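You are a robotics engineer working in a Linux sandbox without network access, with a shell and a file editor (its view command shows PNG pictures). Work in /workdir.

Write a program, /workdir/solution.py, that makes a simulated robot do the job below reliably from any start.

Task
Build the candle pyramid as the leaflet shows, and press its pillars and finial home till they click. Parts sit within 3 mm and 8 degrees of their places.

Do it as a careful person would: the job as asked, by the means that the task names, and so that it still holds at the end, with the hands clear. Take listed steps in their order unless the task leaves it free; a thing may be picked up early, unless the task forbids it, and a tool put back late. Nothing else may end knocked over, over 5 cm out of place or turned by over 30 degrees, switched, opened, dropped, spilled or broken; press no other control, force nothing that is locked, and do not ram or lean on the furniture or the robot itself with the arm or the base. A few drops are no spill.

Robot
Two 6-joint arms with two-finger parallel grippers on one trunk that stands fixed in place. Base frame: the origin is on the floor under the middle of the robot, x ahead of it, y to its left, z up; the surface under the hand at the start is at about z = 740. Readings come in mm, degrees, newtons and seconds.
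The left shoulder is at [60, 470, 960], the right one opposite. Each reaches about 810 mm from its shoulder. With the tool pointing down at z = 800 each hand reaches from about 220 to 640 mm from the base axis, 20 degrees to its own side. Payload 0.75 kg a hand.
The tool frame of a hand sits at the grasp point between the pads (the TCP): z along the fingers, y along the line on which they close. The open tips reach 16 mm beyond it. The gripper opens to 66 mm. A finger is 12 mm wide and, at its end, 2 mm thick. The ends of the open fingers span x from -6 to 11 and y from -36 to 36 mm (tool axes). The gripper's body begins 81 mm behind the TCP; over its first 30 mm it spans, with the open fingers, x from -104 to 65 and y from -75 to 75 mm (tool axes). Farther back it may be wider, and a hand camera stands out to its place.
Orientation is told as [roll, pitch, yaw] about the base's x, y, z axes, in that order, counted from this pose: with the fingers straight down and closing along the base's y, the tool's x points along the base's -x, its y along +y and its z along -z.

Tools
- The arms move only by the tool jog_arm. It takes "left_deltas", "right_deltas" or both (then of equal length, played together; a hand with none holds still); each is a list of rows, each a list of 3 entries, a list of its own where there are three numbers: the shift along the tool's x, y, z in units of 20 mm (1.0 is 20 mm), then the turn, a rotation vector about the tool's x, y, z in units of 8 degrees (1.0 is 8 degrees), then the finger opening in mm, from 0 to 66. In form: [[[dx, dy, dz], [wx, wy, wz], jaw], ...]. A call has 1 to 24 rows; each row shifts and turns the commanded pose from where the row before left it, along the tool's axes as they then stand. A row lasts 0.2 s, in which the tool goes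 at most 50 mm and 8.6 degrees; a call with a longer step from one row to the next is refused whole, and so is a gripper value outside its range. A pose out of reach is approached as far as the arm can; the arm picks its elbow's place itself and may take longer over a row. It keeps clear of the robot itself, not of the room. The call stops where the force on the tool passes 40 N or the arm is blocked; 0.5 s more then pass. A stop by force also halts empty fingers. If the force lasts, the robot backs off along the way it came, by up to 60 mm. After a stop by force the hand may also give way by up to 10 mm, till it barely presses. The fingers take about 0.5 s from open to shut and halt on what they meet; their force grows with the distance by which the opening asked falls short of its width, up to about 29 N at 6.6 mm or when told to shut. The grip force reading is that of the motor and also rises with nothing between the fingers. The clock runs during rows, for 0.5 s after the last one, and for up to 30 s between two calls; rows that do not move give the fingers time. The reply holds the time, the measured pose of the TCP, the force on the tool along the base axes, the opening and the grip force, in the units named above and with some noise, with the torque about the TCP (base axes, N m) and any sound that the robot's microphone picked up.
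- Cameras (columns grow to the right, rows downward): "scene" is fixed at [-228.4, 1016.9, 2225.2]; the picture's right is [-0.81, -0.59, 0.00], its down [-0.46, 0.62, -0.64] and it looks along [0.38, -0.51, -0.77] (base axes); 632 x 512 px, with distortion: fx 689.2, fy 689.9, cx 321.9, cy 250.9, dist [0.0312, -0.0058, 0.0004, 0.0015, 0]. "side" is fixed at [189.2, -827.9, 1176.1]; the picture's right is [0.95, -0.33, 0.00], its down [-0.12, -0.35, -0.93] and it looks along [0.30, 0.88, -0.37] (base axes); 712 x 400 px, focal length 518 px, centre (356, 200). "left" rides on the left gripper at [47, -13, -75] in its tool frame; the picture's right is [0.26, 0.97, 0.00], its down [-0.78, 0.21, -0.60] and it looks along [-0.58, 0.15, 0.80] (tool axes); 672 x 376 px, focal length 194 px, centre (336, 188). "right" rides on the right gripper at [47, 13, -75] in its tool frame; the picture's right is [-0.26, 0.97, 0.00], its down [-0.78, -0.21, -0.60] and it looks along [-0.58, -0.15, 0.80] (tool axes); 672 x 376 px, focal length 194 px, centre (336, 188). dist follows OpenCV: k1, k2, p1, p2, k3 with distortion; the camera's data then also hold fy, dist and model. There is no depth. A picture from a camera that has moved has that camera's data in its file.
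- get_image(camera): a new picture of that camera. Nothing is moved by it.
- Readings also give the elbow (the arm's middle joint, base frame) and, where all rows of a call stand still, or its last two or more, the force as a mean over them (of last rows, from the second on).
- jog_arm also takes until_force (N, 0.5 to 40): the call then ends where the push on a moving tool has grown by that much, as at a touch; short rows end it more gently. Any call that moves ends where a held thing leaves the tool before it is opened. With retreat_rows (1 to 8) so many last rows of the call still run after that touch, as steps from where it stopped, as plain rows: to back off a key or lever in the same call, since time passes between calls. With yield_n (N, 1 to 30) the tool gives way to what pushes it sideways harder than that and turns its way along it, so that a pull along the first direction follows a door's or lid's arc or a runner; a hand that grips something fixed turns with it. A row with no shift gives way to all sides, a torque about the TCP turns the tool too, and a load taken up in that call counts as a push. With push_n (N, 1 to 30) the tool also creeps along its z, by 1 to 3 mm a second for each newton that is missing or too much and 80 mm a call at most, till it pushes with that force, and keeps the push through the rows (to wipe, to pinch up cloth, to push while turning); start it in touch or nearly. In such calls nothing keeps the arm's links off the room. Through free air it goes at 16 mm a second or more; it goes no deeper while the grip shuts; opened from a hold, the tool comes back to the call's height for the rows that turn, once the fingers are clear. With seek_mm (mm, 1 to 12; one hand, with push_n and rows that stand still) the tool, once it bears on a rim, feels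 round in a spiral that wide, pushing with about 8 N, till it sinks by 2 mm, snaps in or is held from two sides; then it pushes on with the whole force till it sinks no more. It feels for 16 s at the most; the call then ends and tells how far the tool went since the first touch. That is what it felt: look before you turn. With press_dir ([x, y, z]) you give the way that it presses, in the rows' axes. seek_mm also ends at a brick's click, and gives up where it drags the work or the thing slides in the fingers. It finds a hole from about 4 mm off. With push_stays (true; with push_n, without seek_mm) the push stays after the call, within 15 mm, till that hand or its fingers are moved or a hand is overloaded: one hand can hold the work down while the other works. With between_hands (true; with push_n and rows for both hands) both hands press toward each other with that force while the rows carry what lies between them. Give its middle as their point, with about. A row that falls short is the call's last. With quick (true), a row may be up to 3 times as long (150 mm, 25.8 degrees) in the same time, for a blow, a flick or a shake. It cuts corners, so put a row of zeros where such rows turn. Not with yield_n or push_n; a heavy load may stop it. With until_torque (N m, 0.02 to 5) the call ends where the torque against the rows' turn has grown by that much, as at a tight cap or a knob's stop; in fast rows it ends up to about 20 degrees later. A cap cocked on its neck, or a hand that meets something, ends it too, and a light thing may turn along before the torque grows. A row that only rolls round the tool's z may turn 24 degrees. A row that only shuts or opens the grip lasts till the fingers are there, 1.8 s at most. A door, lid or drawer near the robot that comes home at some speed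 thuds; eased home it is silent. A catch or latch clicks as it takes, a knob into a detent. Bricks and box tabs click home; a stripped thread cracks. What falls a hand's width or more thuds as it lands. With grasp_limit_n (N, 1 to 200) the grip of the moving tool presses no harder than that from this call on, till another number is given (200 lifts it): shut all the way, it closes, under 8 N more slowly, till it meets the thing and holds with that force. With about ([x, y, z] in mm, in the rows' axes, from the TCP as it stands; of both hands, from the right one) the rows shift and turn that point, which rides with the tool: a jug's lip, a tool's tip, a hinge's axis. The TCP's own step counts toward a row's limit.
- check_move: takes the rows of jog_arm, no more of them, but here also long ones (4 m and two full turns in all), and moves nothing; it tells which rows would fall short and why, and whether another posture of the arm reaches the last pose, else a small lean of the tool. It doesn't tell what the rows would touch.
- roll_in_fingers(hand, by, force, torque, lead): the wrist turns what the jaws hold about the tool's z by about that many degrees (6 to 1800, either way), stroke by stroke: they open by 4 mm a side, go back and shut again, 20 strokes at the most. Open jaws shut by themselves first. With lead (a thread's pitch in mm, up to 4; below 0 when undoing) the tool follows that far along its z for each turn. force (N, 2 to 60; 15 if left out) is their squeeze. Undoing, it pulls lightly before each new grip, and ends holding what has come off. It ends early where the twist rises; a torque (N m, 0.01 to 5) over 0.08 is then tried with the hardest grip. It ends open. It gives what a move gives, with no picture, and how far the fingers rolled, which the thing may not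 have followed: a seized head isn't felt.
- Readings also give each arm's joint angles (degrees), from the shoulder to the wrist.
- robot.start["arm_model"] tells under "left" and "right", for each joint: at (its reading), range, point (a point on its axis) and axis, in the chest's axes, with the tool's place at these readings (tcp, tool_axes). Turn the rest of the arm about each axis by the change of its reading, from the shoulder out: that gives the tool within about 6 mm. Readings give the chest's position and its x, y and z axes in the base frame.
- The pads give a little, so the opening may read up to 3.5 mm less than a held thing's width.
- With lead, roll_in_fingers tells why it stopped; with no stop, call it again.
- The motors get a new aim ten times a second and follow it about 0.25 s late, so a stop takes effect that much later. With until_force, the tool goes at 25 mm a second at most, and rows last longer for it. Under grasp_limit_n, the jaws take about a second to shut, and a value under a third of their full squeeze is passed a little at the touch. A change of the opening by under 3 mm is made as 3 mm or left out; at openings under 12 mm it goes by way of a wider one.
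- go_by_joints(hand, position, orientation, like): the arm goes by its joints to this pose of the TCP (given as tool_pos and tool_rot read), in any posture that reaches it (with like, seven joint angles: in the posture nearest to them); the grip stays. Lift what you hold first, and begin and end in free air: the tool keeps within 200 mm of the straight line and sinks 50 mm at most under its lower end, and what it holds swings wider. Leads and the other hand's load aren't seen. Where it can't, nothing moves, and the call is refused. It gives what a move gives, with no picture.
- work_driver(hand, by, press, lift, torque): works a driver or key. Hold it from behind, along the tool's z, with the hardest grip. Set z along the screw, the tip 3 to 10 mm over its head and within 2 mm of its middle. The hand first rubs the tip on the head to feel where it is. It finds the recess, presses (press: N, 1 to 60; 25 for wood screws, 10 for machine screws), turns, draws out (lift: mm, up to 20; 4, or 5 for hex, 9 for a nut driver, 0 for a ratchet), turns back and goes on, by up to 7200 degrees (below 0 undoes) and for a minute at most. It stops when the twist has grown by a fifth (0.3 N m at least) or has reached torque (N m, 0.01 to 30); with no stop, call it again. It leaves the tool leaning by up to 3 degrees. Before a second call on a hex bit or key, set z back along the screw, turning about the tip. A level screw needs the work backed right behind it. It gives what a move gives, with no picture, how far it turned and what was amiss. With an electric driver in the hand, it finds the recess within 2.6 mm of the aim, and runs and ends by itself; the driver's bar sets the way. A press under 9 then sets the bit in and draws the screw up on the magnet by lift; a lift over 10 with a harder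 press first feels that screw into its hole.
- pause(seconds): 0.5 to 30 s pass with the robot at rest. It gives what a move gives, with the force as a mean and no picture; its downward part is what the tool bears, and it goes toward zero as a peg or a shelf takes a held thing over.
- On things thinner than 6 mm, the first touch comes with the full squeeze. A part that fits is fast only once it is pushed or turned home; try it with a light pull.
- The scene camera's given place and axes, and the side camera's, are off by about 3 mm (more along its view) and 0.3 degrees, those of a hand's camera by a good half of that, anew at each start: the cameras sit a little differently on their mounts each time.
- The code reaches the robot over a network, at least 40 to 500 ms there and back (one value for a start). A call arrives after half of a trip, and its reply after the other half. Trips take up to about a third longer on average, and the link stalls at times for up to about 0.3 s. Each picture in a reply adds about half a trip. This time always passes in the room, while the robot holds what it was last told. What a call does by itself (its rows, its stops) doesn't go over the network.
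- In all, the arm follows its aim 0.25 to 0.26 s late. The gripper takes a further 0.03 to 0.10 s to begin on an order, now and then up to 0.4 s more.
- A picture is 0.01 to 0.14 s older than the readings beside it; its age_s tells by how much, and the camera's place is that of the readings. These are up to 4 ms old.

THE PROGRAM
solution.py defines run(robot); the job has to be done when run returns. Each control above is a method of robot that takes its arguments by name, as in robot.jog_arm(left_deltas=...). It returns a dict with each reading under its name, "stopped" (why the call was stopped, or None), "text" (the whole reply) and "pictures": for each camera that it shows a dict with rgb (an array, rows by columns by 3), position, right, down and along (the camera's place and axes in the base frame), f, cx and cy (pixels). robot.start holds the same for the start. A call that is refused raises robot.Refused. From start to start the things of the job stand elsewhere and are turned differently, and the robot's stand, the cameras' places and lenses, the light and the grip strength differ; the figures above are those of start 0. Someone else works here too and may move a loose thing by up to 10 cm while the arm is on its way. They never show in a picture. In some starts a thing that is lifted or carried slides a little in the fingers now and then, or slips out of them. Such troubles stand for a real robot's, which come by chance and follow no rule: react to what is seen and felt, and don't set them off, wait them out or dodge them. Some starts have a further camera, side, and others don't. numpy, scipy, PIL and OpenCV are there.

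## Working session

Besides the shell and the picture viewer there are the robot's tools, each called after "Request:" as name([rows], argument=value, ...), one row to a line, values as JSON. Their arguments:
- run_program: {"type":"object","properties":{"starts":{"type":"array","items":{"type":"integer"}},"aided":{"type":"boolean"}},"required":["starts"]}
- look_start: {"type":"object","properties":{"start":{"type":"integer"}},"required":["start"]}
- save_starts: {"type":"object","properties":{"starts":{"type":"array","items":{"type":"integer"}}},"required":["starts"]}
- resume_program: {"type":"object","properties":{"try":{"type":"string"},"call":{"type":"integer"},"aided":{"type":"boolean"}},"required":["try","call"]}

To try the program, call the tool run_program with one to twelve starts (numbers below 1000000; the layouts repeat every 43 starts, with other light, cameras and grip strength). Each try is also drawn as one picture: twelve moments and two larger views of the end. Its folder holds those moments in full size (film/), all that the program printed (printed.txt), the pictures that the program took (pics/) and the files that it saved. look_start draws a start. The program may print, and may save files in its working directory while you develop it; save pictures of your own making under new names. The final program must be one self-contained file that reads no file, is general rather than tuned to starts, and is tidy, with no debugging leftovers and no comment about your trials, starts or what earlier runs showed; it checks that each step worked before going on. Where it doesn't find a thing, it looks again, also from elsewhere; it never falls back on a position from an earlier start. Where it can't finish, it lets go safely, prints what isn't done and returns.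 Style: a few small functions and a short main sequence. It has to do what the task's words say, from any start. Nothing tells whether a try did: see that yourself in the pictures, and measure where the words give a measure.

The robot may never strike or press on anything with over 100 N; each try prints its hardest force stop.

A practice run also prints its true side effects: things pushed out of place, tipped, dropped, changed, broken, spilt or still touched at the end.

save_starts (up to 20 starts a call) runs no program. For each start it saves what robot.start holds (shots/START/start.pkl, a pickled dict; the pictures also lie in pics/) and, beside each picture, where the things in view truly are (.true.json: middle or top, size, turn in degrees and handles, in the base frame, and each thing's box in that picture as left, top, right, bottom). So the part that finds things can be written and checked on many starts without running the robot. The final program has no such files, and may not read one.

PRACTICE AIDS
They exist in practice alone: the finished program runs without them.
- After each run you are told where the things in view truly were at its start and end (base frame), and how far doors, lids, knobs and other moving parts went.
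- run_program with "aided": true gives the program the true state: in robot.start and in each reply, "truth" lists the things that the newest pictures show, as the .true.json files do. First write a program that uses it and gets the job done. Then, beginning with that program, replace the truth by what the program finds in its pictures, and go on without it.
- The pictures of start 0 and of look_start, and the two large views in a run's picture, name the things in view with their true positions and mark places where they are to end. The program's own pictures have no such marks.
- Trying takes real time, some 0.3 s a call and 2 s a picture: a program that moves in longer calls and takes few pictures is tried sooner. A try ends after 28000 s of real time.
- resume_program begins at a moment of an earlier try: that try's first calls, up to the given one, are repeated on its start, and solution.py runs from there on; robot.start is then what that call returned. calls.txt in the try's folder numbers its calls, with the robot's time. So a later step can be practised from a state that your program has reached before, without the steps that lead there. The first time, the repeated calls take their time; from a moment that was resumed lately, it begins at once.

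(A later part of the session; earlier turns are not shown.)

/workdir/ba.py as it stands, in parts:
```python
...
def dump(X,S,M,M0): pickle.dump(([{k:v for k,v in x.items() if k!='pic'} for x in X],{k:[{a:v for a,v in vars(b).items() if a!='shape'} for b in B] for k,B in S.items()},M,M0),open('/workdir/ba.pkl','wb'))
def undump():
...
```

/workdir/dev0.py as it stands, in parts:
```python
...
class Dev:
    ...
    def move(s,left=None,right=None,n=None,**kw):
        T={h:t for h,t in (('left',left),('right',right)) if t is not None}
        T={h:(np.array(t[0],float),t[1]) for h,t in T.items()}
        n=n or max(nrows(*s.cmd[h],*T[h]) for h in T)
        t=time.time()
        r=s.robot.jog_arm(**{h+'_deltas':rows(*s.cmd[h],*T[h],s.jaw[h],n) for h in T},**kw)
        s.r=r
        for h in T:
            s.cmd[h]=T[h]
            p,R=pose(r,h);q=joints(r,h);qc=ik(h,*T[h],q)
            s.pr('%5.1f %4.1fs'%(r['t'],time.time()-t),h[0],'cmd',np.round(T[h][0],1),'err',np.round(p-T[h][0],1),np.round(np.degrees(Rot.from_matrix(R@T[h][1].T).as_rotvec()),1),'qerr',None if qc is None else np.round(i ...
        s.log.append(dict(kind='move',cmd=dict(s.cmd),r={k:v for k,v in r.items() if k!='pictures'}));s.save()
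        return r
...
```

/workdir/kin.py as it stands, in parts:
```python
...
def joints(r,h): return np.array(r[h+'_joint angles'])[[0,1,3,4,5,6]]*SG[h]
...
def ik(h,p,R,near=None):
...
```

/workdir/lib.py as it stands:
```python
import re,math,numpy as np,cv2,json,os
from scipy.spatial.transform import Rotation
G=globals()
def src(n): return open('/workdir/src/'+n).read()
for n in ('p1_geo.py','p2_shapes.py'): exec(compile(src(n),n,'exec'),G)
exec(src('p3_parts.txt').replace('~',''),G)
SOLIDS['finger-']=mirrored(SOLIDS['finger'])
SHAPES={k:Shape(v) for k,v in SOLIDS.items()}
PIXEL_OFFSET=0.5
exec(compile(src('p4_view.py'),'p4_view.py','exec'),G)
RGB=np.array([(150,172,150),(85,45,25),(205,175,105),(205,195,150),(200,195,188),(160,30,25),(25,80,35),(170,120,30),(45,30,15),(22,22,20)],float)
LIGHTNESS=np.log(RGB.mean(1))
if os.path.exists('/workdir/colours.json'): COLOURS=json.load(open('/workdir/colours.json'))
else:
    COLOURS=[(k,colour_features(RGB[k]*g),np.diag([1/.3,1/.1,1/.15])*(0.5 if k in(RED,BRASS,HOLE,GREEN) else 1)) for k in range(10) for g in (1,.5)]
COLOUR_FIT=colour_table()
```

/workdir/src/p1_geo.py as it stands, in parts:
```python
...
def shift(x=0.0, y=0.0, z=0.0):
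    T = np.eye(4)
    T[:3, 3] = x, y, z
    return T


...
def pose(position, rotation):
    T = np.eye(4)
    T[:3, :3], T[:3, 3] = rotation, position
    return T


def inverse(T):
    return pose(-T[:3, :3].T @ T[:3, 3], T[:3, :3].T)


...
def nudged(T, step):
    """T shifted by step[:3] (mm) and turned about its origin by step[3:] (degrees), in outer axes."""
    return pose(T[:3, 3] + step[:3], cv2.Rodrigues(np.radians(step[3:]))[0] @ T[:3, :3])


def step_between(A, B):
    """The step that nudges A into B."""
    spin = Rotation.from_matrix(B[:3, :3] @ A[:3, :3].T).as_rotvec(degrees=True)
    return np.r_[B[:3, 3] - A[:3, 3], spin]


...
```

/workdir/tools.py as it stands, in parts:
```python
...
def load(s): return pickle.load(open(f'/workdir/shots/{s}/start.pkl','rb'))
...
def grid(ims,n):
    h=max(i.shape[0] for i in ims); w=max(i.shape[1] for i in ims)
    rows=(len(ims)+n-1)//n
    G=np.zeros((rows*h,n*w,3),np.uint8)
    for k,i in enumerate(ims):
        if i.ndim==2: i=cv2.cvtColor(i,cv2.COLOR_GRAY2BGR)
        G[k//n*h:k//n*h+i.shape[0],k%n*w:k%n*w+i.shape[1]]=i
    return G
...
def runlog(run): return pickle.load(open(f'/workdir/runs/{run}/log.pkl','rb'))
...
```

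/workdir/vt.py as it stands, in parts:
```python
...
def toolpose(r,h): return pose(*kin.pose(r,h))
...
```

```bash
cd /workdir; cat > armfit.py <<'E'
from ba import *
np.set_printoptions(suppress=True,linewidth=200,precision=2)
def jac(h,q):
    T=pose(*kin.fk(h,q));return np.array([step_between(T,pose(*kin.fk(h,q+1e-3*np.eye(6)[j])))/1e-3 for j in range(6)]).T
def data():
    X,S,M,M0=undump();D={}
    for x in X:
        if x['q']<.4:continue
        T=x['T']@M[x['mount']];q=kin.ik(x['h'],x['tool'][:3,3],x['tool'][:3,:3],x['joints'])
        A=np.eye(6);r=x['T'][:3,3]-T[:3,3];A[:3,3:]=-np.cross(np.eye(3),r)*np.pi/180
        D.setdefault(x['mount'],[]).append(dict(q=q,e=step_between(x['tool'],T),J=jac(x['h'],q),R=x['tool'][:3,:3],p=x['tool'][:3,3],i=x['i'],run=x['run'],li=x['li'],H=x['H']))
    return {k:v for k,v in D.items() if len(v)>30}
E
cat > /tmp/t9.py <<'E'
import sys; sys.path.insert(0,'/workdir')
from armfit import *
D=data();pickle.dump(D,open('/workdir/arm.pkl','wb'))
def fit(d,f,rows):
    A=np.concatenate([f(x) for x in d]);b=np.concatenate([x['e'][rows] for x in d]);w=np.ones(len(b))
    for i in range(5):
        c=np.linalg.solve((A*w[:,None]).T@A+1e-3*np.eye(A.shape[1]),(A*w[:,None]).T@b);r=b-A@c;w=1/(1+(r/(3*np.median(np.abs(r))))**2)
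    return c,1.48*np.median(np.abs(r.reshape(-1,3)),0)
ro=slice(3,6);po=slice(0,3)
for name,f,rows in [('rot joints',lambda x:x['J'][ro][:,[0,1,3,4,5]],ro),('rot world+tool',lambda x:np.c_[np.eye(3),x['R']],ro),('rot joints+w',lambda x:np.c_[x['J'][ro][:,[1,3,4,5]],np.eye(3)],ro),
  ('pos joints',lambda x:x['J'][po][:,:5],po),('pos w+t',lambda x:np.c_[np.eye(3),x['R']],po),('pos joints+w+t',lambda x:np.c_[x['J'][po][:,:5],np.eye(3),x['R']],po)]:
    print(name)
    for k,d in D.items(): print('  ',k,*fit(d,f,rows))
E
python /tmp/t9.py
```

```text
rot joints
   (3, 'left') [-0.62 -0.35  1.47  0.25 -1.84] [0.09 0.1  0.06]
   (3, 'right') [-0.19  0.07  2.06 -3.51  3.57] [0.09 0.13 0.06]
   (8, 'left') [ 0.3  -0.34 -3.39  1.81 -1.74] [0.1  0.1  0.09]
   (8, 'right') [ 0.57 -0.16 -1.35 -0.67 -0.47] [0.08 0.08 0.07]
   (13, 'left') [-0.12 -0.19 -1.3   0.5  -1.29] [0.09 0.1  0.06]
   (13, 'right') [ 0.11 -0.21  1.13 -1.62 -2.37] [0.22 0.17 0.08]
   (24, 'left') [-0.08  0.29 -0.6  -0.06  0.96] [0.05 0.09 0.07]
   (24, 'right') [-0.47 -0.21  4.61  1.85 -4.4 ] [0.09 0.09 0.07]
   (33, 'left') [-1.43 -0.17  6.25 -1.13  1.52] [0.13 0.13 0.07]
   (33, 'right') [-0.67  0.07  0.62  0.46  4.06] [0.2  0.13 0.13]
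rot world+tool
   (3, 'left') [ 0.96 -0.69 -1.91 -0.22 -0.01 -2.43] [0.2 0.2 0.2]
   (3, 'right') [ 3.56 -2.44 -1.56 -0.14  0.58  3.28] [0.51 0.42 0.32]
   (8, 'left') [-1.47  2.78  3.29  0.31 -0.53 -0.6 ] [0.71 0.7  0.59]
   (8, 'right') [-0.81 -1.27  1.62  0.08  0.06  0.04] [0.29 0.1  0.12]
   (13, 'left') [-0.78  0.81  1.47  0.22  0.   -0.4 ] [0.2  0.19 0.21]
   (13, 'right') [ 1.64 -0.9  -1.7  -0.27  0.04 -3.5 ] [0.45 0.31 0.84]
   (24, 'left') [-0.38  0.43  0.58  0.07  0.01  1.29] [0.1  0.14 0.06]
   (24, 'right') [ 3.18  4.11 -5.2   0.04 -0.49 -7.72] [0.72 0.52 0.31]
   (33, 'left') [ 4.07 -3.65 -6.36 -0.58 -0.24 -0.16] [0.69 0.61 0.58]
   (33, 'right') [ 0.22  0.74 -0.97  0.07 -0.11  4.06] [0.41 0.17 0.18]
rot joints+w
   (3, 'left') [-0.12  1.61  0.26 -1.83 -0.24 -0.15 -0.55] [0.09 0.07 0.05]
   (3, 'right') [ 0.19  1.54 -3.5   3.31  0.53  0.16 -0.62] [0.05 0.09 0.05]
   (8, 'left') [-0.54 -3.16  1.88 -1.65 -0.12  0.24  0.52] [0.09 0.1  0.07]
   (8, 'right') [-0.17 -1.52 -0.66 -0.56  0.15  0.07  0.4 ] [0.08 0.08 0.06]
   (13, 'left') [-0.08 -1.28  0.49 -1.33 -0.06 -0.08 -0.15] [0.08 0.1  0.06]
   (13, 'right') [ 0.31  1.08 -1.68 -2.49  0.31 -0.35 -0.02] [0.2  0.14 0.08]
   (24, 'left') [ 0.15 -0.58 -0.04  0.99  0.03  0.12 -0.03] [0.04 0.09 0.06]
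   (24, 'right') [ 0.01  4.09  1.79 -4.89  0.59  0.14 -1.13] [0.07 0.07 0.05]
   (33, 'left') [ 0.    6.1  -1.11  1.49  0.03 -0.24 -1.53] [0.12 0.12 0.07]
   (33, 'right') [ 0.87  0.96  0.35  4.22  0.04 -0.78 -0.39] [0.08 0.11 0.08]
pos joints
   (3, 'left') [-0.74 -0.19 -0.16  1.44 -0.07] [0.25 0.58 0.4 ]
   (3, 'right') [ 0.37 -1.71  1.65  0.55 -2.32] [0.86 2.55 0.89]
   (8, 'left') [ 1.38 -0.07 -0.61 -2.87  1.61] [0.75 0.87 0.99]
   (8, 'right') [ 0.75 -0.29  0.25 -1.44 -0.67] [0.51 0.64 0.41]
   (13, 'left') [ 0.24 -0.26 -0.15 -0.73  0.45] [0.41 0.46 0.65]
   (13, 'right') [-0.22 -1.01  1.23  1.15 -1.8 ] [0.59 1.16 0.86]
   (24, 'left') [ 0.29 -0.65  0.45 -0.33 -0.1 ] [0.21 0.45 0.36]
   (24, 'right') [-1.8   0.79 -1.74  3.34  3.24] [0.9  1.23 0.62]
   (33, 'left') [-2.6  -0.21  0.15  5.75 -1.22] [1.38 1.04 0.56]
   (33, 'right') [-0.51 -0.22  0.01  1.11  0.22] [0.51 0.59 0.76]
pos w+t
   (3, 'left') [-0.1  -1.57 -1.14 -1.19 -0.97 -3.5 ] [0.27 0.77 0.47]
   (3, 'right') [ -0.3    4.1   -8.6   -1.84   1.09 -15.08] [1.99 1.53 1.36]
   (8, 'left') [-1.04  3.82  9.09  0.13  2.29  6.44] [0.99 2.42 2.85]
   (8, 'right') [ 0.32  1.26 -2.72 -0.89  1.1  -3.83] [0.34 1.17 1.02]
   (13, 'left') [-0.43 -0.03  3.38  0.34  0.11  0.97] [0.46 0.27 0.56]
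   (13, 'right') [ 0.85  2.77 -2.05  0.61 -0.66 -6.06] [1.12 1.28 1.63]
   (24, 'left') [-0.53  1.54  0.97 -0.11  0.22 -1.58] [0.6  0.57 0.52]
   (24, 'right') [-0.72 -4.35 11.79  0.74 -1.88  9.88] [1.61 1.94 1.49]
   (33, 'left') [ 1.46 -4.68 -6.14 -1.82 -4.3  -8.18] [1.48 4.71 3.46]
   (33, 'right') [ 0.35 -0.87 -0.03  0.33 -0.73 -1.35] [0.72 0.88 0.69]
pos joints+w+t
   (3, 'left') [-0.38  0.25 -0.68  1.4   0.07 -2.97 -1.32 -0.85 -0.14 -0.39 -1.78] [0.33 0.29 0.34]
   (3, 'right') [ -0.45  -0.34   0.18   1.44  -3.27 -10.85  -1.08  -0.95  -0.08   0.32  -3.4 ] [0.23 0.39 0.43]
   (8, 'left') [ 0.95 -0.24 -0.17 -2.93  1.38  3.55  2.53  0.81  0.08 -0.5   0.06] [0.34 0.23 0.92]
   (8, 'right') [ 0.45  0.14  0.27 -1.53 -1.26 -2.85  1.36  3.42 -0.56  0.31  0.43] [0.4  0.23 0.39]
   (13, 'left') [ 0.32  0.16 -0.46 -1.01  0.33 -1.28  1.19  2.2   0.32 -0.34  0.67] [0.3  0.3  0.45]
   (13, 'right') [-0.4  -0.12  0.21  0.94 -1.68 -4.39 -0.26  1.92  0.25  0.3  -0.58] [0.38 0.28 0.44]
   (24, 'left') [ 0.14 -0.4   0.7  -0.43 -0.16  2.46  0.66  1.72 -0.16 -0.32 -1.34] [0.25 0.18 0.3 ]
   (24, 'right') [-0.9  -0.08 -0.34  3.58  2.53  7.91 -4.78 -1.26 -0.25  0.1  -1.61] [0.2  0.32 0.75]
   (33, 'left') [-1.75 -0.05  0.01  5.96 -1.5  -4.65 -5.66 -0.72 -0.05 -0.34 -1.06] [0.38 0.33 0.35]
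   (33, 'right') [-0.56  0.13  0.09  1.34  0.54  2.33  0.36 -0.15 -0.4   0.58 -3.7 ] [0.3  0.37 0.46]
```

```bash
cd /workdir; cat >> armfit.py <<'E'
def grav(h,q):
    A=kin.rz(q[0]);e=A@kin.ry(q[1]+kin.A1)@[0,0,kin.L1];B=A@kin.ry(q[1]+q[2]-90);w=e+B[:,0]*kin.L2;R=kin.fk(h,q)[1];c=R[:,2]*80
    ay=A[:,1];g=np.array([0,0,-1.]);a5=(B@kin.rx(q[3]))[:,1];m=lambda r,a:np.cross(r,g)@a/100
    return np.array([m(e,ay),m(w-e,ay),m(c,ay),m(c,B[:,0]),m(c,a5)])
E
cat > /tmp/t10.py <<'E'
import sys; sys.path.insert(0,'/workdir')
from armfit import *
from scipy.optimize import least_squares
D=pickle.load(open('/workdir/arm.pkl','rb'))
def model(h,x,c):
    g=x['g'];q=x['q']+c[:6]+np.array([0,c[15]*g[0]+c[16]*g[1],c[17]*g[1],c[18]*g[3],c[19]*g[4],0])
    T=pose(*kin.fk(h,q));s=shift(*kin.SH[h]);return nudged(s,np.r_[c[6:9],c[12:15]])@inverse(s)@T@shift(*c[9:12])
for name,sig in [('joints+w',[3]*6+[20]*3+[1e-3]*11),('+tool',[3]*6+[20]*3+[1.5]*3+[1e-3]*8),('+wrot',[3]*6+[20]*3+[1.5]*3+[.5,.5,1e-3]+[1e-3]*5),('+sag',[3]*6+[20]*3+[1.5]*3+[1e-3]*3+[.3]*5)]:
    print(name);sig=np.array(sig)
    for k,d in D.items():
        for x in d:x['g']=grav(k[1],x['q']);x['T']=nudged(pose(x['p'],x['R']),x['e'])
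        res=lambda c:np.array([step_between(model(k[1],x,c),x['T']) for x in d])
        r=least_squares(lambda u:np.r_[(res(u*sig)/[.4,.4,.4,.1,.1,.1]).ravel(),u*2],np.zeros(20),loss='soft_l1',max_nfev=8);c=r.x*sig
        print('  ',k[0],k[1][0],np.round(c[sig>.01],1 if 0 else 2),1.48*np.median(np.abs(res(c)),0))
E
time python /tmp/t10.py
```

```text
joints+w
   3 l [-0.19  0.13 -0.29  1.85  0.27 -1.58 -2.23 -5.11  1.88] [1.51 0.64 0.36 0.6  0.07 0.07]
   3 r [ -0.85  -0.47  -0.5    1.78  -2.39   3.19 -13.03   0.68  -2.29] [0.49 0.62 0.49 0.34 0.13 0.2 ]
   8 l [ 0.76  0.23 -0.47 -3.37  1.68 -1.36  4.32  4.72  2.73] [0.56 0.67 0.96 0.15 0.16 0.12]
   8 r [ 0.49  0.06 -0.06 -1.39 -0.82 -0.5  -2.61  0.8   0.91] [0.56 0.33 0.39 0.11 0.09 0.08]
   13 l [ 0.38  0.13 -0.2  -1.3   0.34 -0.81  0.04  0.63  2.53] [0.48 0.59 0.46 0.13 0.13 0.08]
   13 r [ 0.31 -0.43 -0.31  0.34 -0.92 -1.28 -2.16 -4.05 -2.76] [1.55 1.35 0.91 0.85 0.36 0.67]
   24 l [ 0.1  -0.25  0.68 -0.62 -0.21  1.15  2.37  1.23  4.  ] [0.38 0.34 0.31 0.04 0.08 0.08]
   24 r [-0.54 -0.39  0.28  4.65  1.94 -4.47 11.86 -9.99  0.18] [1.62 0.96 1.02 0.12 0.16 0.09]
   33 l [-1.49 -0.31 -0.17  5.75 -0.94  1.59 -5.31 -6.09 -3.02] [0.58 1.16 0.75 0.68 0.2  0.15]
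   33 r [-1.12  0.08 -0.02  0.87  0.41  3.46 -1.62  4.68  2.24] [1.25 1.14 0.54 0.2  0.24 0.11]
+tool
   3 l [-0.18  0.13 -0.29  1.84  0.27 -1.56 -2.21 -5.09  1.85 -0.01 -0.14 -0.02] [1.4  0.61 0.36 0.6  0.07 0.06]
   3 r [ -0.85  -0.47  -0.5    1.79  -2.39   3.19 -12.94   0.7   -2.28   0.09   0.09  -0.03] [0.47 0.6  0.46 0.34 0.13 0.2 ]
   8 l [ 0.81  0.25 -0.53 -3.38  1.72 -1.31  5.08  4.83  1.69  0.83 -0.82 -1.24] [0.59 0.93 0.99 0.15 0.15 0.12]
   8 r [ 0.5   0.03 -0.09 -1.38 -0.76 -0.51 -2.71  0.56  0.48 -0.18  0.21 -0.  ] [0.4  0.28 0.41 0.1  0.08 0.08]
   13 l [ 0.39  0.12 -0.19 -1.3   0.34 -0.8   0.08  0.6   2.5   0.02 -0.06 -0.02] [0.49 0.63 0.45 0.13 0.14 0.08]
   13 r [ 0.31 -0.43 -0.32  0.34 -0.91 -1.28 -2.13 -4.03 -2.75  0.06  0.   -0.01] [1.49 1.31 0.94 0.85 0.36 0.68]
   24 l [ 0.11 -0.27  0.67 -0.63 -0.17  1.16  2.78  1.3   3.13  0.04 -0.45 -0.71] [0.27 0.18 0.37 0.04 0.08 0.07]
   24 r [ -0.54  -0.39   0.28   4.64   1.93  -4.47  11.75 -10.03   0.2   -0.13  -0.     0.02] [1.56 0.97 1.02 0.11 0.16 0.09]
   33 l [-1.47 -0.31 -0.18  5.74 -0.93  1.61 -5.34 -6.05 -3.03  0.01 -0.12 -0.01] [0.48 1.21 0.76 0.68 0.21 0.16]
   33 r [-1.24  0.07  0.01  1.25  0.35  3.05 -1.35  4.5   1.82  0.04  0.05 -0.03] [1.32 0.97 0.95 0.34 0.46 0.16]
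+wrot
   3 l [-0.23  0.11 -0.35  1.5   0.18 -1.48 -2.05 -3.89  1.46 -0.   -0.15 -0.02  0.07 -0.03] [0.89 0.53 0.28 0.23 0.12 0.08]
   3 r [ -0.87  -0.47  -0.51   1.77  -2.37   3.18 -13.05   0.89  -2.43   0.09   0.09  -0.03   0.04   0.01] [0.54 0.62 0.54 0.32 0.12 0.2 ]
   8 l [ 0.88  0.08 -0.47 -3.06  1.75 -1.29  4.02  4.64  2.    0.19 -0.14 -0.07 -0.23  0.16] [0.42 1.49 0.53 0.11 0.2  0.13]
   8 r [ 0.5   0.02 -0.1  -1.41 -0.73 -0.5  -2.68  0.63  0.33 -0.15  0.18 -0.    0.03  0.01] [0.39 0.29 0.39 0.09 0.08 0.08]
   13 l [ 0.39  0.11 -0.19 -1.25  0.34 -0.82  0.04  0.48  2.5   0.02 -0.06 -0.02 -0.04  0.03] [0.49 0.62 0.45 0.11 0.14 0.07]
   13 r [ 0.31 -0.42 -0.31  0.33 -0.92 -1.29 -2.14 -4.02 -2.78  0.06  0.   -0.01  0.02  0.  ] [1.49 1.31 0.95 0.83 0.36 0.67]
   24 l [ 0.11 -0.29  0.64 -0.51 -0.13  1.1   2.42  1.07  3.58  0.14 -0.15 -0.12 -0.08  0.06] [0.4  0.26 0.23 0.04 0.08 0.06]
   24 r [ -0.47  -0.38   0.25   4.49   1.85  -4.35  11.47 -10.43  -0.22  -0.13  -0.02   0.03   0.25   0.12] [1.7  0.95 0.72 0.36 0.09 0.09]
   33 l [-1.48 -0.28 -0.18  5.69 -0.89  1.62 -5.21 -6.08 -2.98  0.01 -0.11 -0.    0.13 -0.09] [0.51 1.17 0.57 0.47 0.19 0.17]
   33 r [-1.12  0.09 -0.02  0.91  0.41  3.45 -1.54  4.57  2.18  0.04  0.06 -0.04 -0.04 -0.03] [1.22 1.07 0.48 0.2  0.22 0.1 ]
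+sag
   3 l [-0.18  0.13 -0.28  1.84  0.28 -1.56 -2.25 -5.06  1.87 -0.   -0.14 -0.02  0.    0.   -0.01  0.    0.  ] [1.39 0.62 0.36 0.6  0.07 0.07]
   3 r [ -0.86  -0.48  -0.49   1.8   -2.37   3.18 -13.01   0.73  -2.4    0.09   0.09  -0.03   0.02  -0.01  -0.01   0.    -0.  ] [0.48 0.62 0.44 0.32 0.12 0.2 ]
   8 l [ 0.82  0.09 -0.61 -3.4   1.74 -1.28  4.38  3.22  2.37  0.4  -0.25 -0.16  0.04  0.02  0.04  0.01  0.01] [0.63 1.77 0.91 0.14 0.16 0.13]
   8 r [ 0.5  -0.04 -0.1  -1.38 -0.75 -0.5  -2.66  0.56  0.41 -0.17  0.19 -0.    0.02  0.01  0.   -0.    0.  ] [0.39 0.29 0.39 0.1  0.08 0.08]
   13 l [ 0.39  0.11 -0.19 -1.31  0.34 -0.8   0.07  0.59  2.52  0.02 -0.06 -0.02  0.01  0.   -0.    0.    0.  ] [0.48 0.63 0.44 0.13 0.14 0.08]
   13 r [ 0.19 -0.5  -0.29  0.87 -1.1  -1.94 -2.62 -4.86 -1.59  0.07  0.02 -0.03 -0.   -0.01 -0.01  0.   -0.  ] [1.37 1.09 3.56 0.24 0.21 0.32]
   24 l [ 0.01 -0.15  0.47 -0.59 -0.07  1.03  2.09  2.06  3.5   0.08 -0.08 -0.07 -0.01 -0.01  0.    0.    0.  ] [0.49 0.25 0.31 0.04 0.09 0.07]
   24 r [ -0.53  -0.38   0.29   4.64   1.94  -4.46  11.88 -10.06   0.15  -0.13  -0.01   0.02   0.    -0.01   0.    -0.    -0.  ] [1.59 0.96 1.02 0.11 0.15 0.09]
   33 l [-1.46 -0.28 -0.15  5.74 -0.92  1.62 -5.37 -6.03 -3.13  0.01 -0.12 -0.   -0.   -0.01 -0.01 -0.   -0.  ] [0.48 1.26 0.79 0.67 0.22 0.17]
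   33 r [-1.14  0.03 -0.02  0.88  0.41  3.44 -1.59  4.68  2.1   0.04  0.06 -0.04  0.02  0.   -0.   -0.    0.  ] [1.26 1.18 0.46 0.21 0.23 0.1 ]
real	0m36.605s
user	0m36.855s
sys	0m0.131s
```

```bash
cd /workdir; cat > /tmp/t10.py <<'E'
import sys; sys.path.insert(0,'/workdir')
from armfit import *
D=pickle.load(open('/workdir/arm.pkl','rb'))
def model(h,x,c):
    g=x['g'];q=x['q']+c[:6]+np.array([0,c[15]*g[0]+c[16]*g[1],c[17]*g[1],c[18]*g[3],c[19]*g[4],0])+c[20:26]*x['s']
    T=pose(*kin.fk(h,q));s=shift(*kin.SH[h]);return nudged(s,np.r_[c[6:9],c[12:15]])@inverse(s)@T@shift(*c[9:12])
logs={}
for k,d in D.items():
    for x in d:
        L=logs.setdefault(x['run'],None) or runlog(x['run']);logs[x['run']]=L;e=L[x['li']];qc=kin.ik(k[1],*e['cmd'][k[1]],x['q']);x['s']=np.clip((qc-x['q']-[0,-.4,.3,0,-.35,0])/[.2,.8,.6,.25,.35,.3],-1,1)
        x['g']=grav(k[1],x['q']);x['T']=nudged(pose(x['p'],x['R']),x['e'])
z=[1e-4]
for name,sig in [('joints+w',[3]*6+[20]*3+z*17),('+tool',[3]*6+[20]*3+[1.5]*3+z*14),('+wrot',[3]*6+[20]*3+[1.5]*3+[.5,.5]+z*12),('+sag',[3]*6+[20]*3+[1.5]*3+z*3+[.3]*5+z*6),('+play',[3]*6+[20]*3+[1.5]*3+z*8+[.3]*6)]:
    print(name);sig=np.array(sig);al=[]
    for k,d in D.items():
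        res=lambda c:(np.array([step_between(model(k[1],x,c),x['T']) for x in d])/[.4,.4,.4,.1,.1,.1]).ravel()
        c=np.zeros(26);act=np.flatnonzero(sig>.01)
        for it in range(6):
            r=res(c);w=np.repeat(1/(1+(r.reshape(-1,6)**2).mean(1)/3),6) if it>1 else np.ones(len(r))
            if it<3:J=np.array([(r-res(c+1e-3*np.eye(26)[j]))/1e-3 for j in act]).T
            W=np.diag(4/sig[act]**2);c[act]+=np.linalg.solve((J*w[:,None]).T@J+W,(J*w[:,None]).T@r-W@c[act])
        e=1.48*np.median(np.abs(res(c).reshape(-1,6)),0)*[.4,.4,.4,.1,.1,.1];al.append(e)
        print('  ',k[0],k[1][0],c[act] if name=='joints+w' else c[act][9:],e)
    print(np.mean(al,0))
E
time python /tmp/t10.py
```

```text
joints+w
   3 l [-0.54  0.5  -0.76  1.46  0.17 -1.74 -2.37 -0.65  2.46] [0.39 0.54 0.37 0.1  0.1  0.07]
   3 r [ -0.49  -0.27   0.36   2.02  -3.54   3.25 -11.05  -2.27   3.12] [0.44 0.61 0.62 0.1  0.14 0.08]
   8 l [ 0.81  0.19 -0.42 -3.38  1.68 -1.3   4.32  4.19  2.79] [0.65 0.78 1.   0.16 0.17 0.12]
   8 r [ 0.51 -0.05 -0.06 -1.37 -0.71 -0.5  -2.27  0.78  0.14] [0.59 0.38 0.46 0.08 0.09 0.07]
   13 l [ 0.25  0.41 -0.64 -1.31  0.51 -0.94 -0.99  2.28  2.53] [0.4  0.46 0.4  0.1  0.13 0.07]
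   13 r [-0.33 -0.29  0.18  1.2  -1.64 -2.85 -4.37 -1.4   0.46] [0.56 0.61 0.72 0.22 0.27 0.08]
   24 l [ 0.07 -0.25  0.66 -0.61 -0.18  1.12  2.39  1.38  3.89] [0.37 0.35 0.32 0.04 0.08 0.08]
   24 r [-1.08 -0.63  0.46  4.49  2.05 -4.85 10.04 -5.1  -0.61] [0.79 0.36 1.13 0.16 0.18 0.08]
   33 l [-1.67  0.08 -0.03  6.33 -1.32  1.2  -5.48 -6.74  0.54] [0.39 0.4  0.55 0.13 0.14 0.09]
   33 r [-0.47  0.07  0.22  0.65  0.23  4.26  0.86  1.37  3.25] [0.55 0.74 0.59 0.23 0.15 0.1 ]
[0.51 0.52 0.62 0.13 0.14 0.08]
+tool
   3 l [ 0.01 -0.34 -1.27] [0.36 0.29 0.32 0.11 0.1  0.06]
   3 r [ 0.34  0.54 -1.9 ] [0.37 0.51 0.47 0.1  0.13 0.08]
   8 l [ 0.48 -0.57 -0.98] [0.54 0.55 1.01 0.16 0.15 0.13]
   8 r [-0.5   0.37 -0.35] [0.39 0.27 0.38 0.09 0.08 0.08]
   13 l [ 0.45 -0.41  0.64] [0.35 0.36 0.41 0.11 0.14 0.07]
   13 r [-0.    0.59 -0.81] [0.41 0.37 0.73 0.19 0.26 0.09]
   24 l [-0.03 -0.38 -1.05] [0.26 0.18 0.38 0.04 0.08 0.07]
   24 r [-0.57  0.52 -1.57] [0.53 0.55 1.13 0.14 0.16 0.07]
   33 l [ 0.06 -0.58 -0.72] [0.43 0.49 0.58 0.12 0.13 0.08]
   33 r [ 0.21  0.07 -1.76] [0.44 0.67 0.56 0.2  0.15 0.12]
[0.41 0.42 0.59 0.13 0.14 0.08]
+wrot
   3 l [-0.   -0.32 -1.31 -0.1  -0.15] [0.37 0.28 0.37 0.11 0.09 0.06]
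   3 r [ 0.25  0.27 -1.76  0.36  0.05] [0.26 0.49 0.36 0.07 0.09 0.04]
   8 l [ 0.36 -0.37 -0.87 -0.33  0.36] [0.26 0.32 0.25 0.11 0.12 0.08]
   8 r [-0.48  0.32 -0.33  0.07  0.03] [0.44 0.31 0.33 0.08 0.09 0.08]
   13 l [ 0.44 -0.34  0.34 -0.14  0.15] [0.27 0.34 0.4  0.11 0.12 0.06]
   13 r [ 0.15  0.35 -0.35  0.49 -0.25] [0.31 0.31 0.34 0.18 0.21 0.07]
   24 l [-0.01 -0.33 -1.24 -0.07  0.2 ] [0.25 0.2  0.2  0.06 0.09 0.06]
   24 r [-0.48  0.25 -0.07  0.52  0.09] [0.29 0.31 0.23 0.07 0.07 0.04]
   33 l [-0.22 -0.57 -0.71  0.18 -0.29] [0.35 0.36 0.27 0.12 0.11 0.07]
   33 r [-0.06  0.32 -1.93  0.05 -0.75] [0.32 0.47 0.49 0.09 0.12 0.1 ]
[0.31 0.34 0.32 0.1  0.11 0.06]
+sag
   3 l [ 0.06 -0.32 -0.92 -0.04  0.08 -0.11  0.17  0.01] [0.31 0.28 0.32 0.1  0.11 0.05]
   3 r [ 0.38  0.51 -2.07  0.02  0.02 -0.07 -0.02 -0.19] [0.34 0.54 0.48 0.09 0.13 0.08]
   8 l [ 0.32 -0.49 -1.08  0.03 -0.05  0.18  0.26  0.12] [0.59 0.5  0.94 0.14 0.15 0.12]
   8 r [-0.43  0.34 -0.57  0.05  0.15 -0.08 -0.16  0.02] [0.4  0.29 0.34 0.09 0.07 0.08]
   13 l [ 0.4  -0.37  0.9  -0.02  0.    0.03  0.29  0.  ] [0.35 0.38 0.39 0.08 0.13 0.07]
   13 r [ 0.27  0.6  -1.19 -0.04  0.28 -0.19 -0.49 -0.1 ] [0.43 0.45 0.61 0.12 0.22 0.08]
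   24 l [-0.05 -0.38 -1.05  0.03 -0.04 -0.03  0.16 -0.02] [0.25 0.19 0.33 0.04 0.08 0.07]
   24 r [-0.57  0.38 -1.2   0.13 -0.37 -0.4  -0.1  -0.14] [0.45 0.54 0.8  0.13 0.13 0.06]
   33 l [ 0.08 -0.47 -1.11  0.07  0.1  -0.05 -0.19 -0.24] [0.42 0.46 0.46 0.08 0.11 0.08]
   33 r [ 0.3   0.08 -2.03  0.06  0.07 -0.14 -0.24 -0.16] [0.51 0.56 0.53 0.18 0.12 0.13]
[0.41 0.42 0.52 0.11 0.13 0.08]
+play
   3 l [ 0.04 -0.35 -1.14  0.01  0.01  0.04 -0.01  0.04  0.02] [0.31 0.32 0.31 0.1  0.1  0.06]
   3 r [ 0.37  0.51 -1.88  0.    0.01 -0.   -0.05 -0.02  0.02] [0.39 0.52 0.46 0.09 0.13 0.09]
   8 l [ 0.54 -0.45 -0.84  0.    0.    0.02  0.05 -0.09  0.06] [0.54 0.42 1.02 0.13 0.13 0.1 ]
   8 r [-0.52  0.37 -0.36  0.    0.04  0.09 -0.03  0.03  0.03] [0.36 0.28 0.41 0.09 0.07 0.07]
   13 l [ 0.43 -0.41  0.53  0.01  0.03  0.04  0.02  0.05  0.03] [0.34 0.38 0.38 0.1  0.13 0.07]
   13 r [-0.04  0.56 -0.78 -0.02  0.04  0.06  0.01  0.07  0.  ] [0.43 0.35 0.7  0.22 0.27 0.09]
   24 l [-0.01 -0.39 -0.92  0.01 -0.    0.01  0.06  0.03  0.05] [0.3  0.17 0.41 0.04 0.09 0.07]
   24 r [-0.58  0.51 -1.55  0.02 -0.07 -0.01  0.05 -0.06  0.05] [0.51 0.47 0.81 0.12 0.13 0.08]
   33 l [ 0.18 -0.51 -0.67  0.02  0.03  0.08  0.09  0.05  0.04] [0.49 0.48 0.63 0.12 0.13 0.08]
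   33 r [ 0.13  0.13 -1.88  0.04  0.07  0.12  0.    0.1   0.05] [0.35 0.59 0.54 0.2  0.14 0.12]
[0.4  0.4  0.57 0.12 0.13 0.08]
real	0m17.822s
user	0m17.946s
sys	0m0.278s
```

```bash
cd /workdir
cat > /tmp/t11.py <<'E'
import sys; sys.path.insert(0,'/workdir')
from armfit import *
import matplotlib
E
python /tmp/t11.py 2>&1 | tail -1; cat > fric.py <<'E'
from armfit import *
def moves(run,h):
    out=[];prev=None
    for e in runlog(run):
        if e['kind']!='move':continue
        q=kin.ik(h,*kin.pose(e['r'],h),kin.joints(e['r'],h));qc=kin.ik(h,*e['cmd'][h],q)
        if prev is not None: out.append(dict(q0=prev[0],c0=prev[1],q=q,c=qc,g=grav(h,q),big='path' in e,F=e['r'][h+'_contact_force'],t=e['r']['t']))
        prev=(q,qc)
    return out
def scatter(xs,ys,cs,title,w=470,h=330):
    im=np.full((h,w,3),255,'u1');x0,x1,y0,y1=min(xs),max(xs),min(ys),max(ys)
    P=lambda x,y:(int(20+(x-x0)/(x1-x0+1e-9)*(w-40)),int(h-20-(y-y0)/(y1-y0+1e-9)*(h-50)))
    cv2.line(im,P(x0,0),P(x1,0),(200,200,200));cv2.line(im,P(0,y0),P(0,y1),(200,200,200))
    for x,y,c in zip(xs,ys,cs):cv2.circle(im,P(x,y),2,c,-1)
    cv2.putText(im,'%s x %.2f..%.2f y %.2f..%.2f'%(title,x0,x1,y0,y1),(5,15),0,.5,(0,0,0));return im
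COL=[(255,0,0),(0,160,0),(0,0,255),(0,170,200),(200,0,200),(0,0,0),(120,120,120),(200,200,0),(0,100,255),(100,0,100)]
E
cat > /tmp/t11.py <<'E'
import sys; sys.path.insert(0,'/workdir')
from fric import *
ims=[];A=[(k,m) for k,(s,h) in enumerate((s,h) for s in (3,8,13,24,33) for h in('left','right')) for m in moves('008_start%d'%s,h)]
for j in range(6):
    ims.append(scatter([np.clip(m['q'][j]-m['q0'][j],-4,4) for k,m in A],[m['c'][j]-m['q'][j] for k,m in A],[COL[k] for k,m in A],'J%d lag vs move'%(j+1)))
for j,g in ((1,lambda g:g[0]+.5*g[1]),(2,lambda g:g[1]+.3*g[2]),(3,lambda g:g[3]),(4,lambda g:g[4])):
    B=[(k,m) for k,m in A if abs(m['q'][j]-m['q0'][j])>.4];ims.append(scatter([g(m['g']) for k,m in B],[m['c'][j]-m['q'][j] for k,m in B],[COL[k] for k,m in B],'J%d lag vs grav'%(j+1)))
B=[(k,m) for k,m in A if abs(m['q'][0]-m['q0'][0])>.2];ims.append(scatter([k+np.random.rand()*.5 for k,m in B],[m['c'][0]-m['q'][0] for k,m in B],[COL[k] for k,m in B],'J1'))
B=[(k,m) for k,m in A if abs(m['q'][5]-m['q0'][5])>.2];ims.append(scatter([k+np.random.rand()*.5 for k,m in B],[m['c'][5]-m['q'][5] for k,m in B],[COL[k] for k,m in B],'J6'))
cv2.imwrite('/workdir/v/a.png',grid(ims,4))
E
python /tmp/t11.py
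```

```text
ModuleNotFoundError: No module named 'matplotlib'
```

View /workdir/v/a.png

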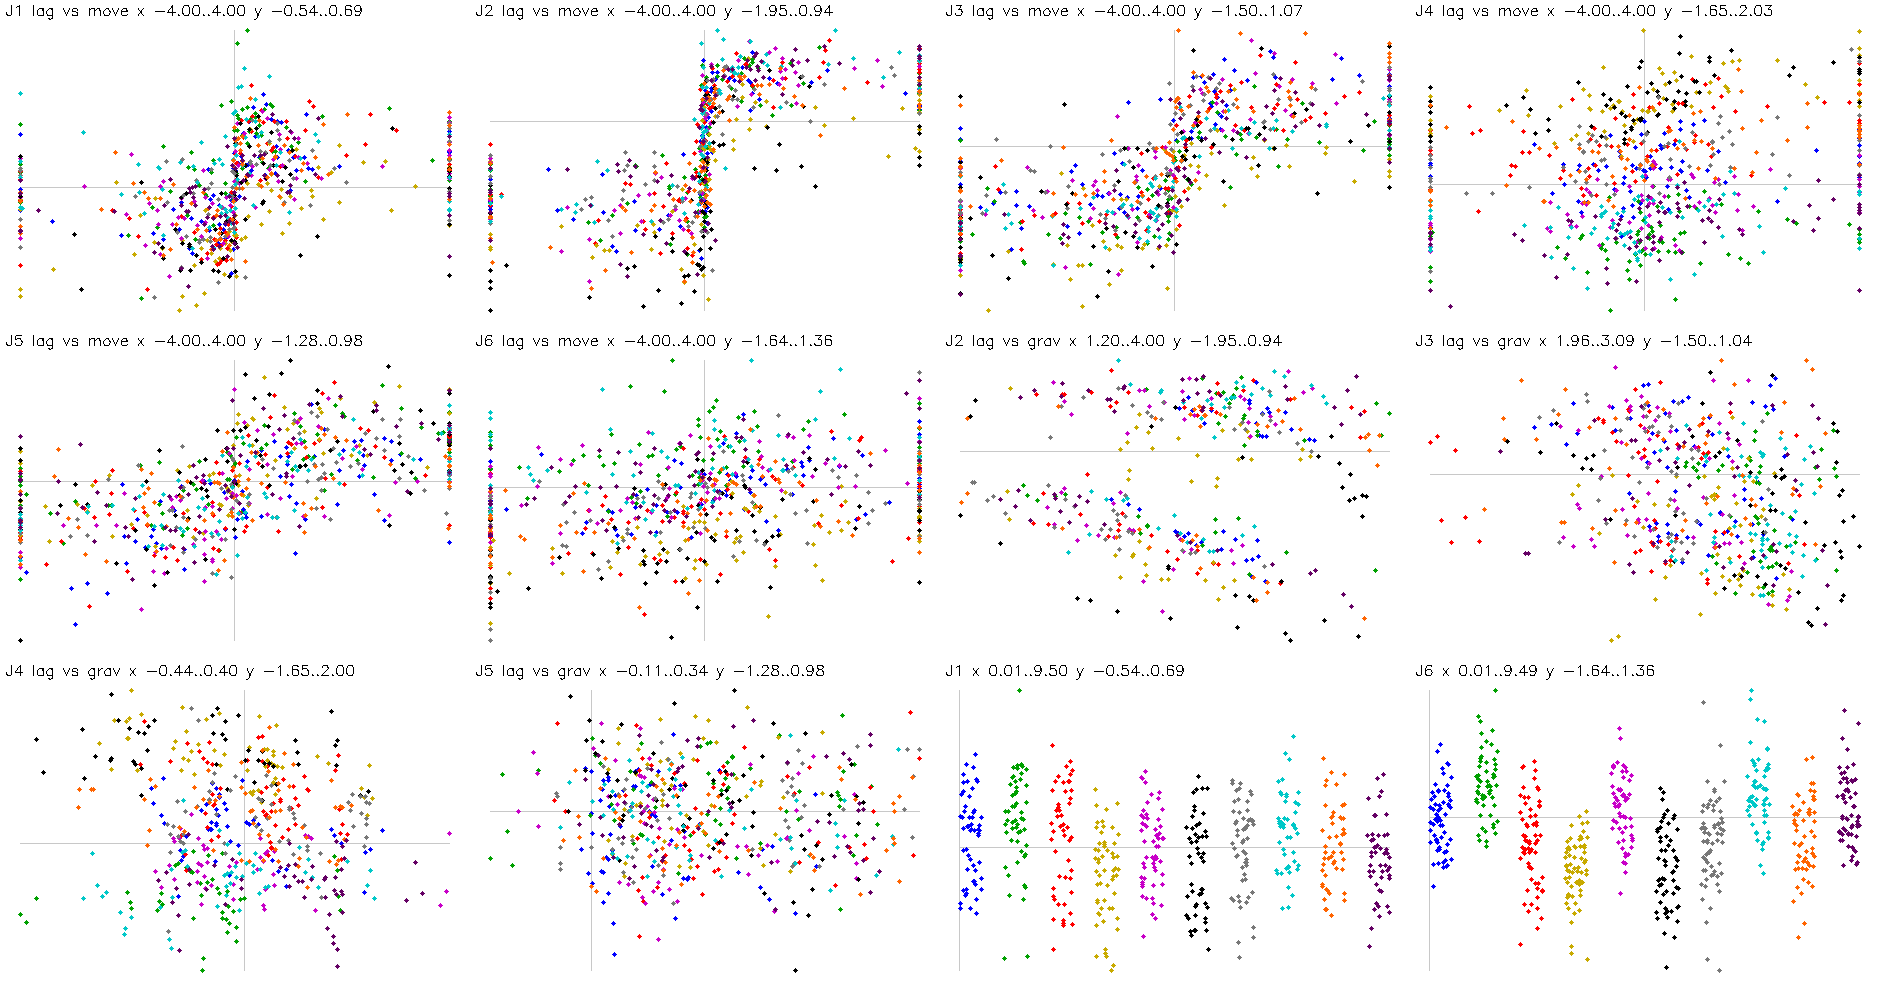

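```bash
cd /workdir; cat > /tmp/t12.py <<'E'
import sys; sys.path.insert(0,'/workdir')
from fric import *
ims=[];A=[];k=0
for s in (3,8,13,24,33):
  for h in ('left','right'):
    Ms=moves('008_start%d'%s,h);st=load(s);T0=toolpose(st,h);rows=[];rhs=[]
    for m in Ms:
        T=pose(*kin.fk(h,m['c']));Ad=np.eye(6);Ad[:3,3:]=-np.cross(np.eye(3),T[:3,3]-T0[:3,3])*np.pi/180
        m['K']=np.linalg.solve(jac(h,m['c']),Ad);g=m['g'];m['G']=np.array([0,g[0]+.8*g[1]+.3*g[2],g[1]+.3*g[2],g[3],g[4],0]);m['k']=k
        for j in range(6):
            dq=m['q'][j]-m['q0'][j]
            if abs(dq)>.25:
                r=np.zeros(30);r[:6]=-m['K'][j];r[6+j]=np.sign(dq);r[12+j]=m['G'][j];r[18+j]=np.sign(dq)*abs(m['G'][j]);r[24+j]=1e-3
                rows.append(r);rhs.append(m['c'][j]-m['q'][j])
    R=np.array(rows);b=np.array(rhs);c=np.linalg.solve(R.T@R+1e-4*np.eye(30),R.T@b)
    print(s,h,'start rot',st[h+'_tool_rot'],'off',c[:6],'f',c[6:12],'g',c[13:17],'fg',c[19:23],'rms %.3f'%np.std(b-R@c))
    for m in Ms:m['lag']=m['c']+m['K']@c[:6]-m['q'];A.append(m)
    k+=1
for j in range(6):
    ims.append(scatter([np.clip(m['q'][j]-m['q0'][j],-3,3) for m in A],[m['lag'][j] for m in A],[COL[m['k']] for m in A],'J%d lag vs move'%(j+1)))
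for j in (1,2,3,4):
    B=[m for m in A if abs(m['q'][j]-m['q0'][j])>.4];ims.append(scatter([m['G'][j] for m in B],[m['lag'][j] for m in B],[COL[m['k']] for m in B],'J%d lag vs grav'%(j+1)))
for j in(0,1):
    B=[m for m in A if not m['big']];ims.append(scatter([np.clip(m['lag'][j]+m['q'][j]-m['q0'][j],-2.5,2.5) for m in B],[np.clip(m['q'][j]-m['q0'][j],-1,1) for m in B],[COL[m['k']] for m in B],'J%d move vs ask'%(j+1)))
cv2.imwrite('/workdir/v/a.png',grid(ims,4));pickle.dump(A,open('/tmp/A.pkl','wb'))
E
python /tmp/t12.py
```

```text
3 left start rot [0.6, 0.6, -0.1] off [ 0.34 -0.63  8.4  -0.72 -0.94 -0.02] f [ 0.16 -0.03 -0.04  0.16  0.28  0.17] g [-0.32 -0.14 -0.54 -0.27] fg [0.19 0.18 0.05 0.25] rms 0.211
3 right start rot [-0.8, 0.5, 0.2] off [-0.02  0.42  8.62  1.   -0.57 -0.05] f [0.14 0.15 1.44 0.2  0.22 0.17] g [-0.23 -0.16 -0.43 -0.09] fg [ 0.14 -0.38 -0.35  0.1 ] rms 0.208
8 left start rot [0.6, 0.5, -0.2] off [ 0.88 -1.27  8.81 -0.88 -0.73  0.01] f [ 0.2  -0.03  0.11  0.21  0.32  0.21] g [-0.29 -0.22 -0.25  0.66] fg [ 0.23  0.16  0.21 -0.06] rms 0.220
8 right start rot [1.1, 1.2, -0.1] off [ 0.21  0.02  6.17 -0.65 -0.82  0.07] f [0.14 0.03 0.24 0.14 0.27 0.16] g [-0.28 -0.22 -1.16  0.35] fg [0.19 0.06 0.32 0.07] rms 0.204
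13 left start rot [0.3, 0.8, -0.1] off [-0.04  0.18  5.15 -0.16 -0.68  0.03] f [ 0.12 -0.09 -0.48  0.03  0.39  0.2 ] g [-0.24 -0.1  -0.25 -0.03] fg [ 0.24  0.37  1.14 -0.96] rms 0.236
13 right start rot [1.0, 1.4, -0.1] off [ 1.04 -0.79  5.8  -0.62 -0.83 -0.04] f [0.15 0.56 0.7  0.13 0.25 0.21] g [-0.26 -0.15 -0.83 -0.52] fg [ 0.06 -0.11  0.53  0.33] rms 0.250
24 left start rot [0.7, 0.6, -0.2] off [ 1.08 -0.96  7.21 -0.72 -0.84 -0.12] f [0.11 0.08 1.29 0.23 0.23 0.2 ] g [-0.27 -0.2  -0.79  0.23] fg [ 0.17 -0.33 -0.44  0.02] rms 0.235
24 right start rot [-0.6, 0.6, 0.3] off [-0.51  0.45  9.37  0.85 -0.75 -0.04] f [0.11 0.44 0.97 0.19 0.19 0.17] g [-0.35 -0.05 -0.91  0.06] fg [ 0.08 -0.2  -0.29  0.14] rms 0.206
33 left start rot [0.7, 0.6, -0.2] off [-0.07  0.03  6.12 -0.69 -0.64 -0.  ] f [0.13 0.12 0.02 0.19 0.2  0.21] g [-0.26 -0.15 -0.76  0.35] fg [ 0.17  0.16 -0.13 -0.18] rms 0.228
33 right start rot [-0.6, 0.6, 0.3] off [-0.2   0.83  6.23  0.77 -0.35 -0.1 ] f [ 0.11  0.03 -0.07  0.13  0.19  0.24] g [-0.2  -0.14 -0.4   0.07] fg [0.21 0.23 0.73 0.51] rms 0.203
```

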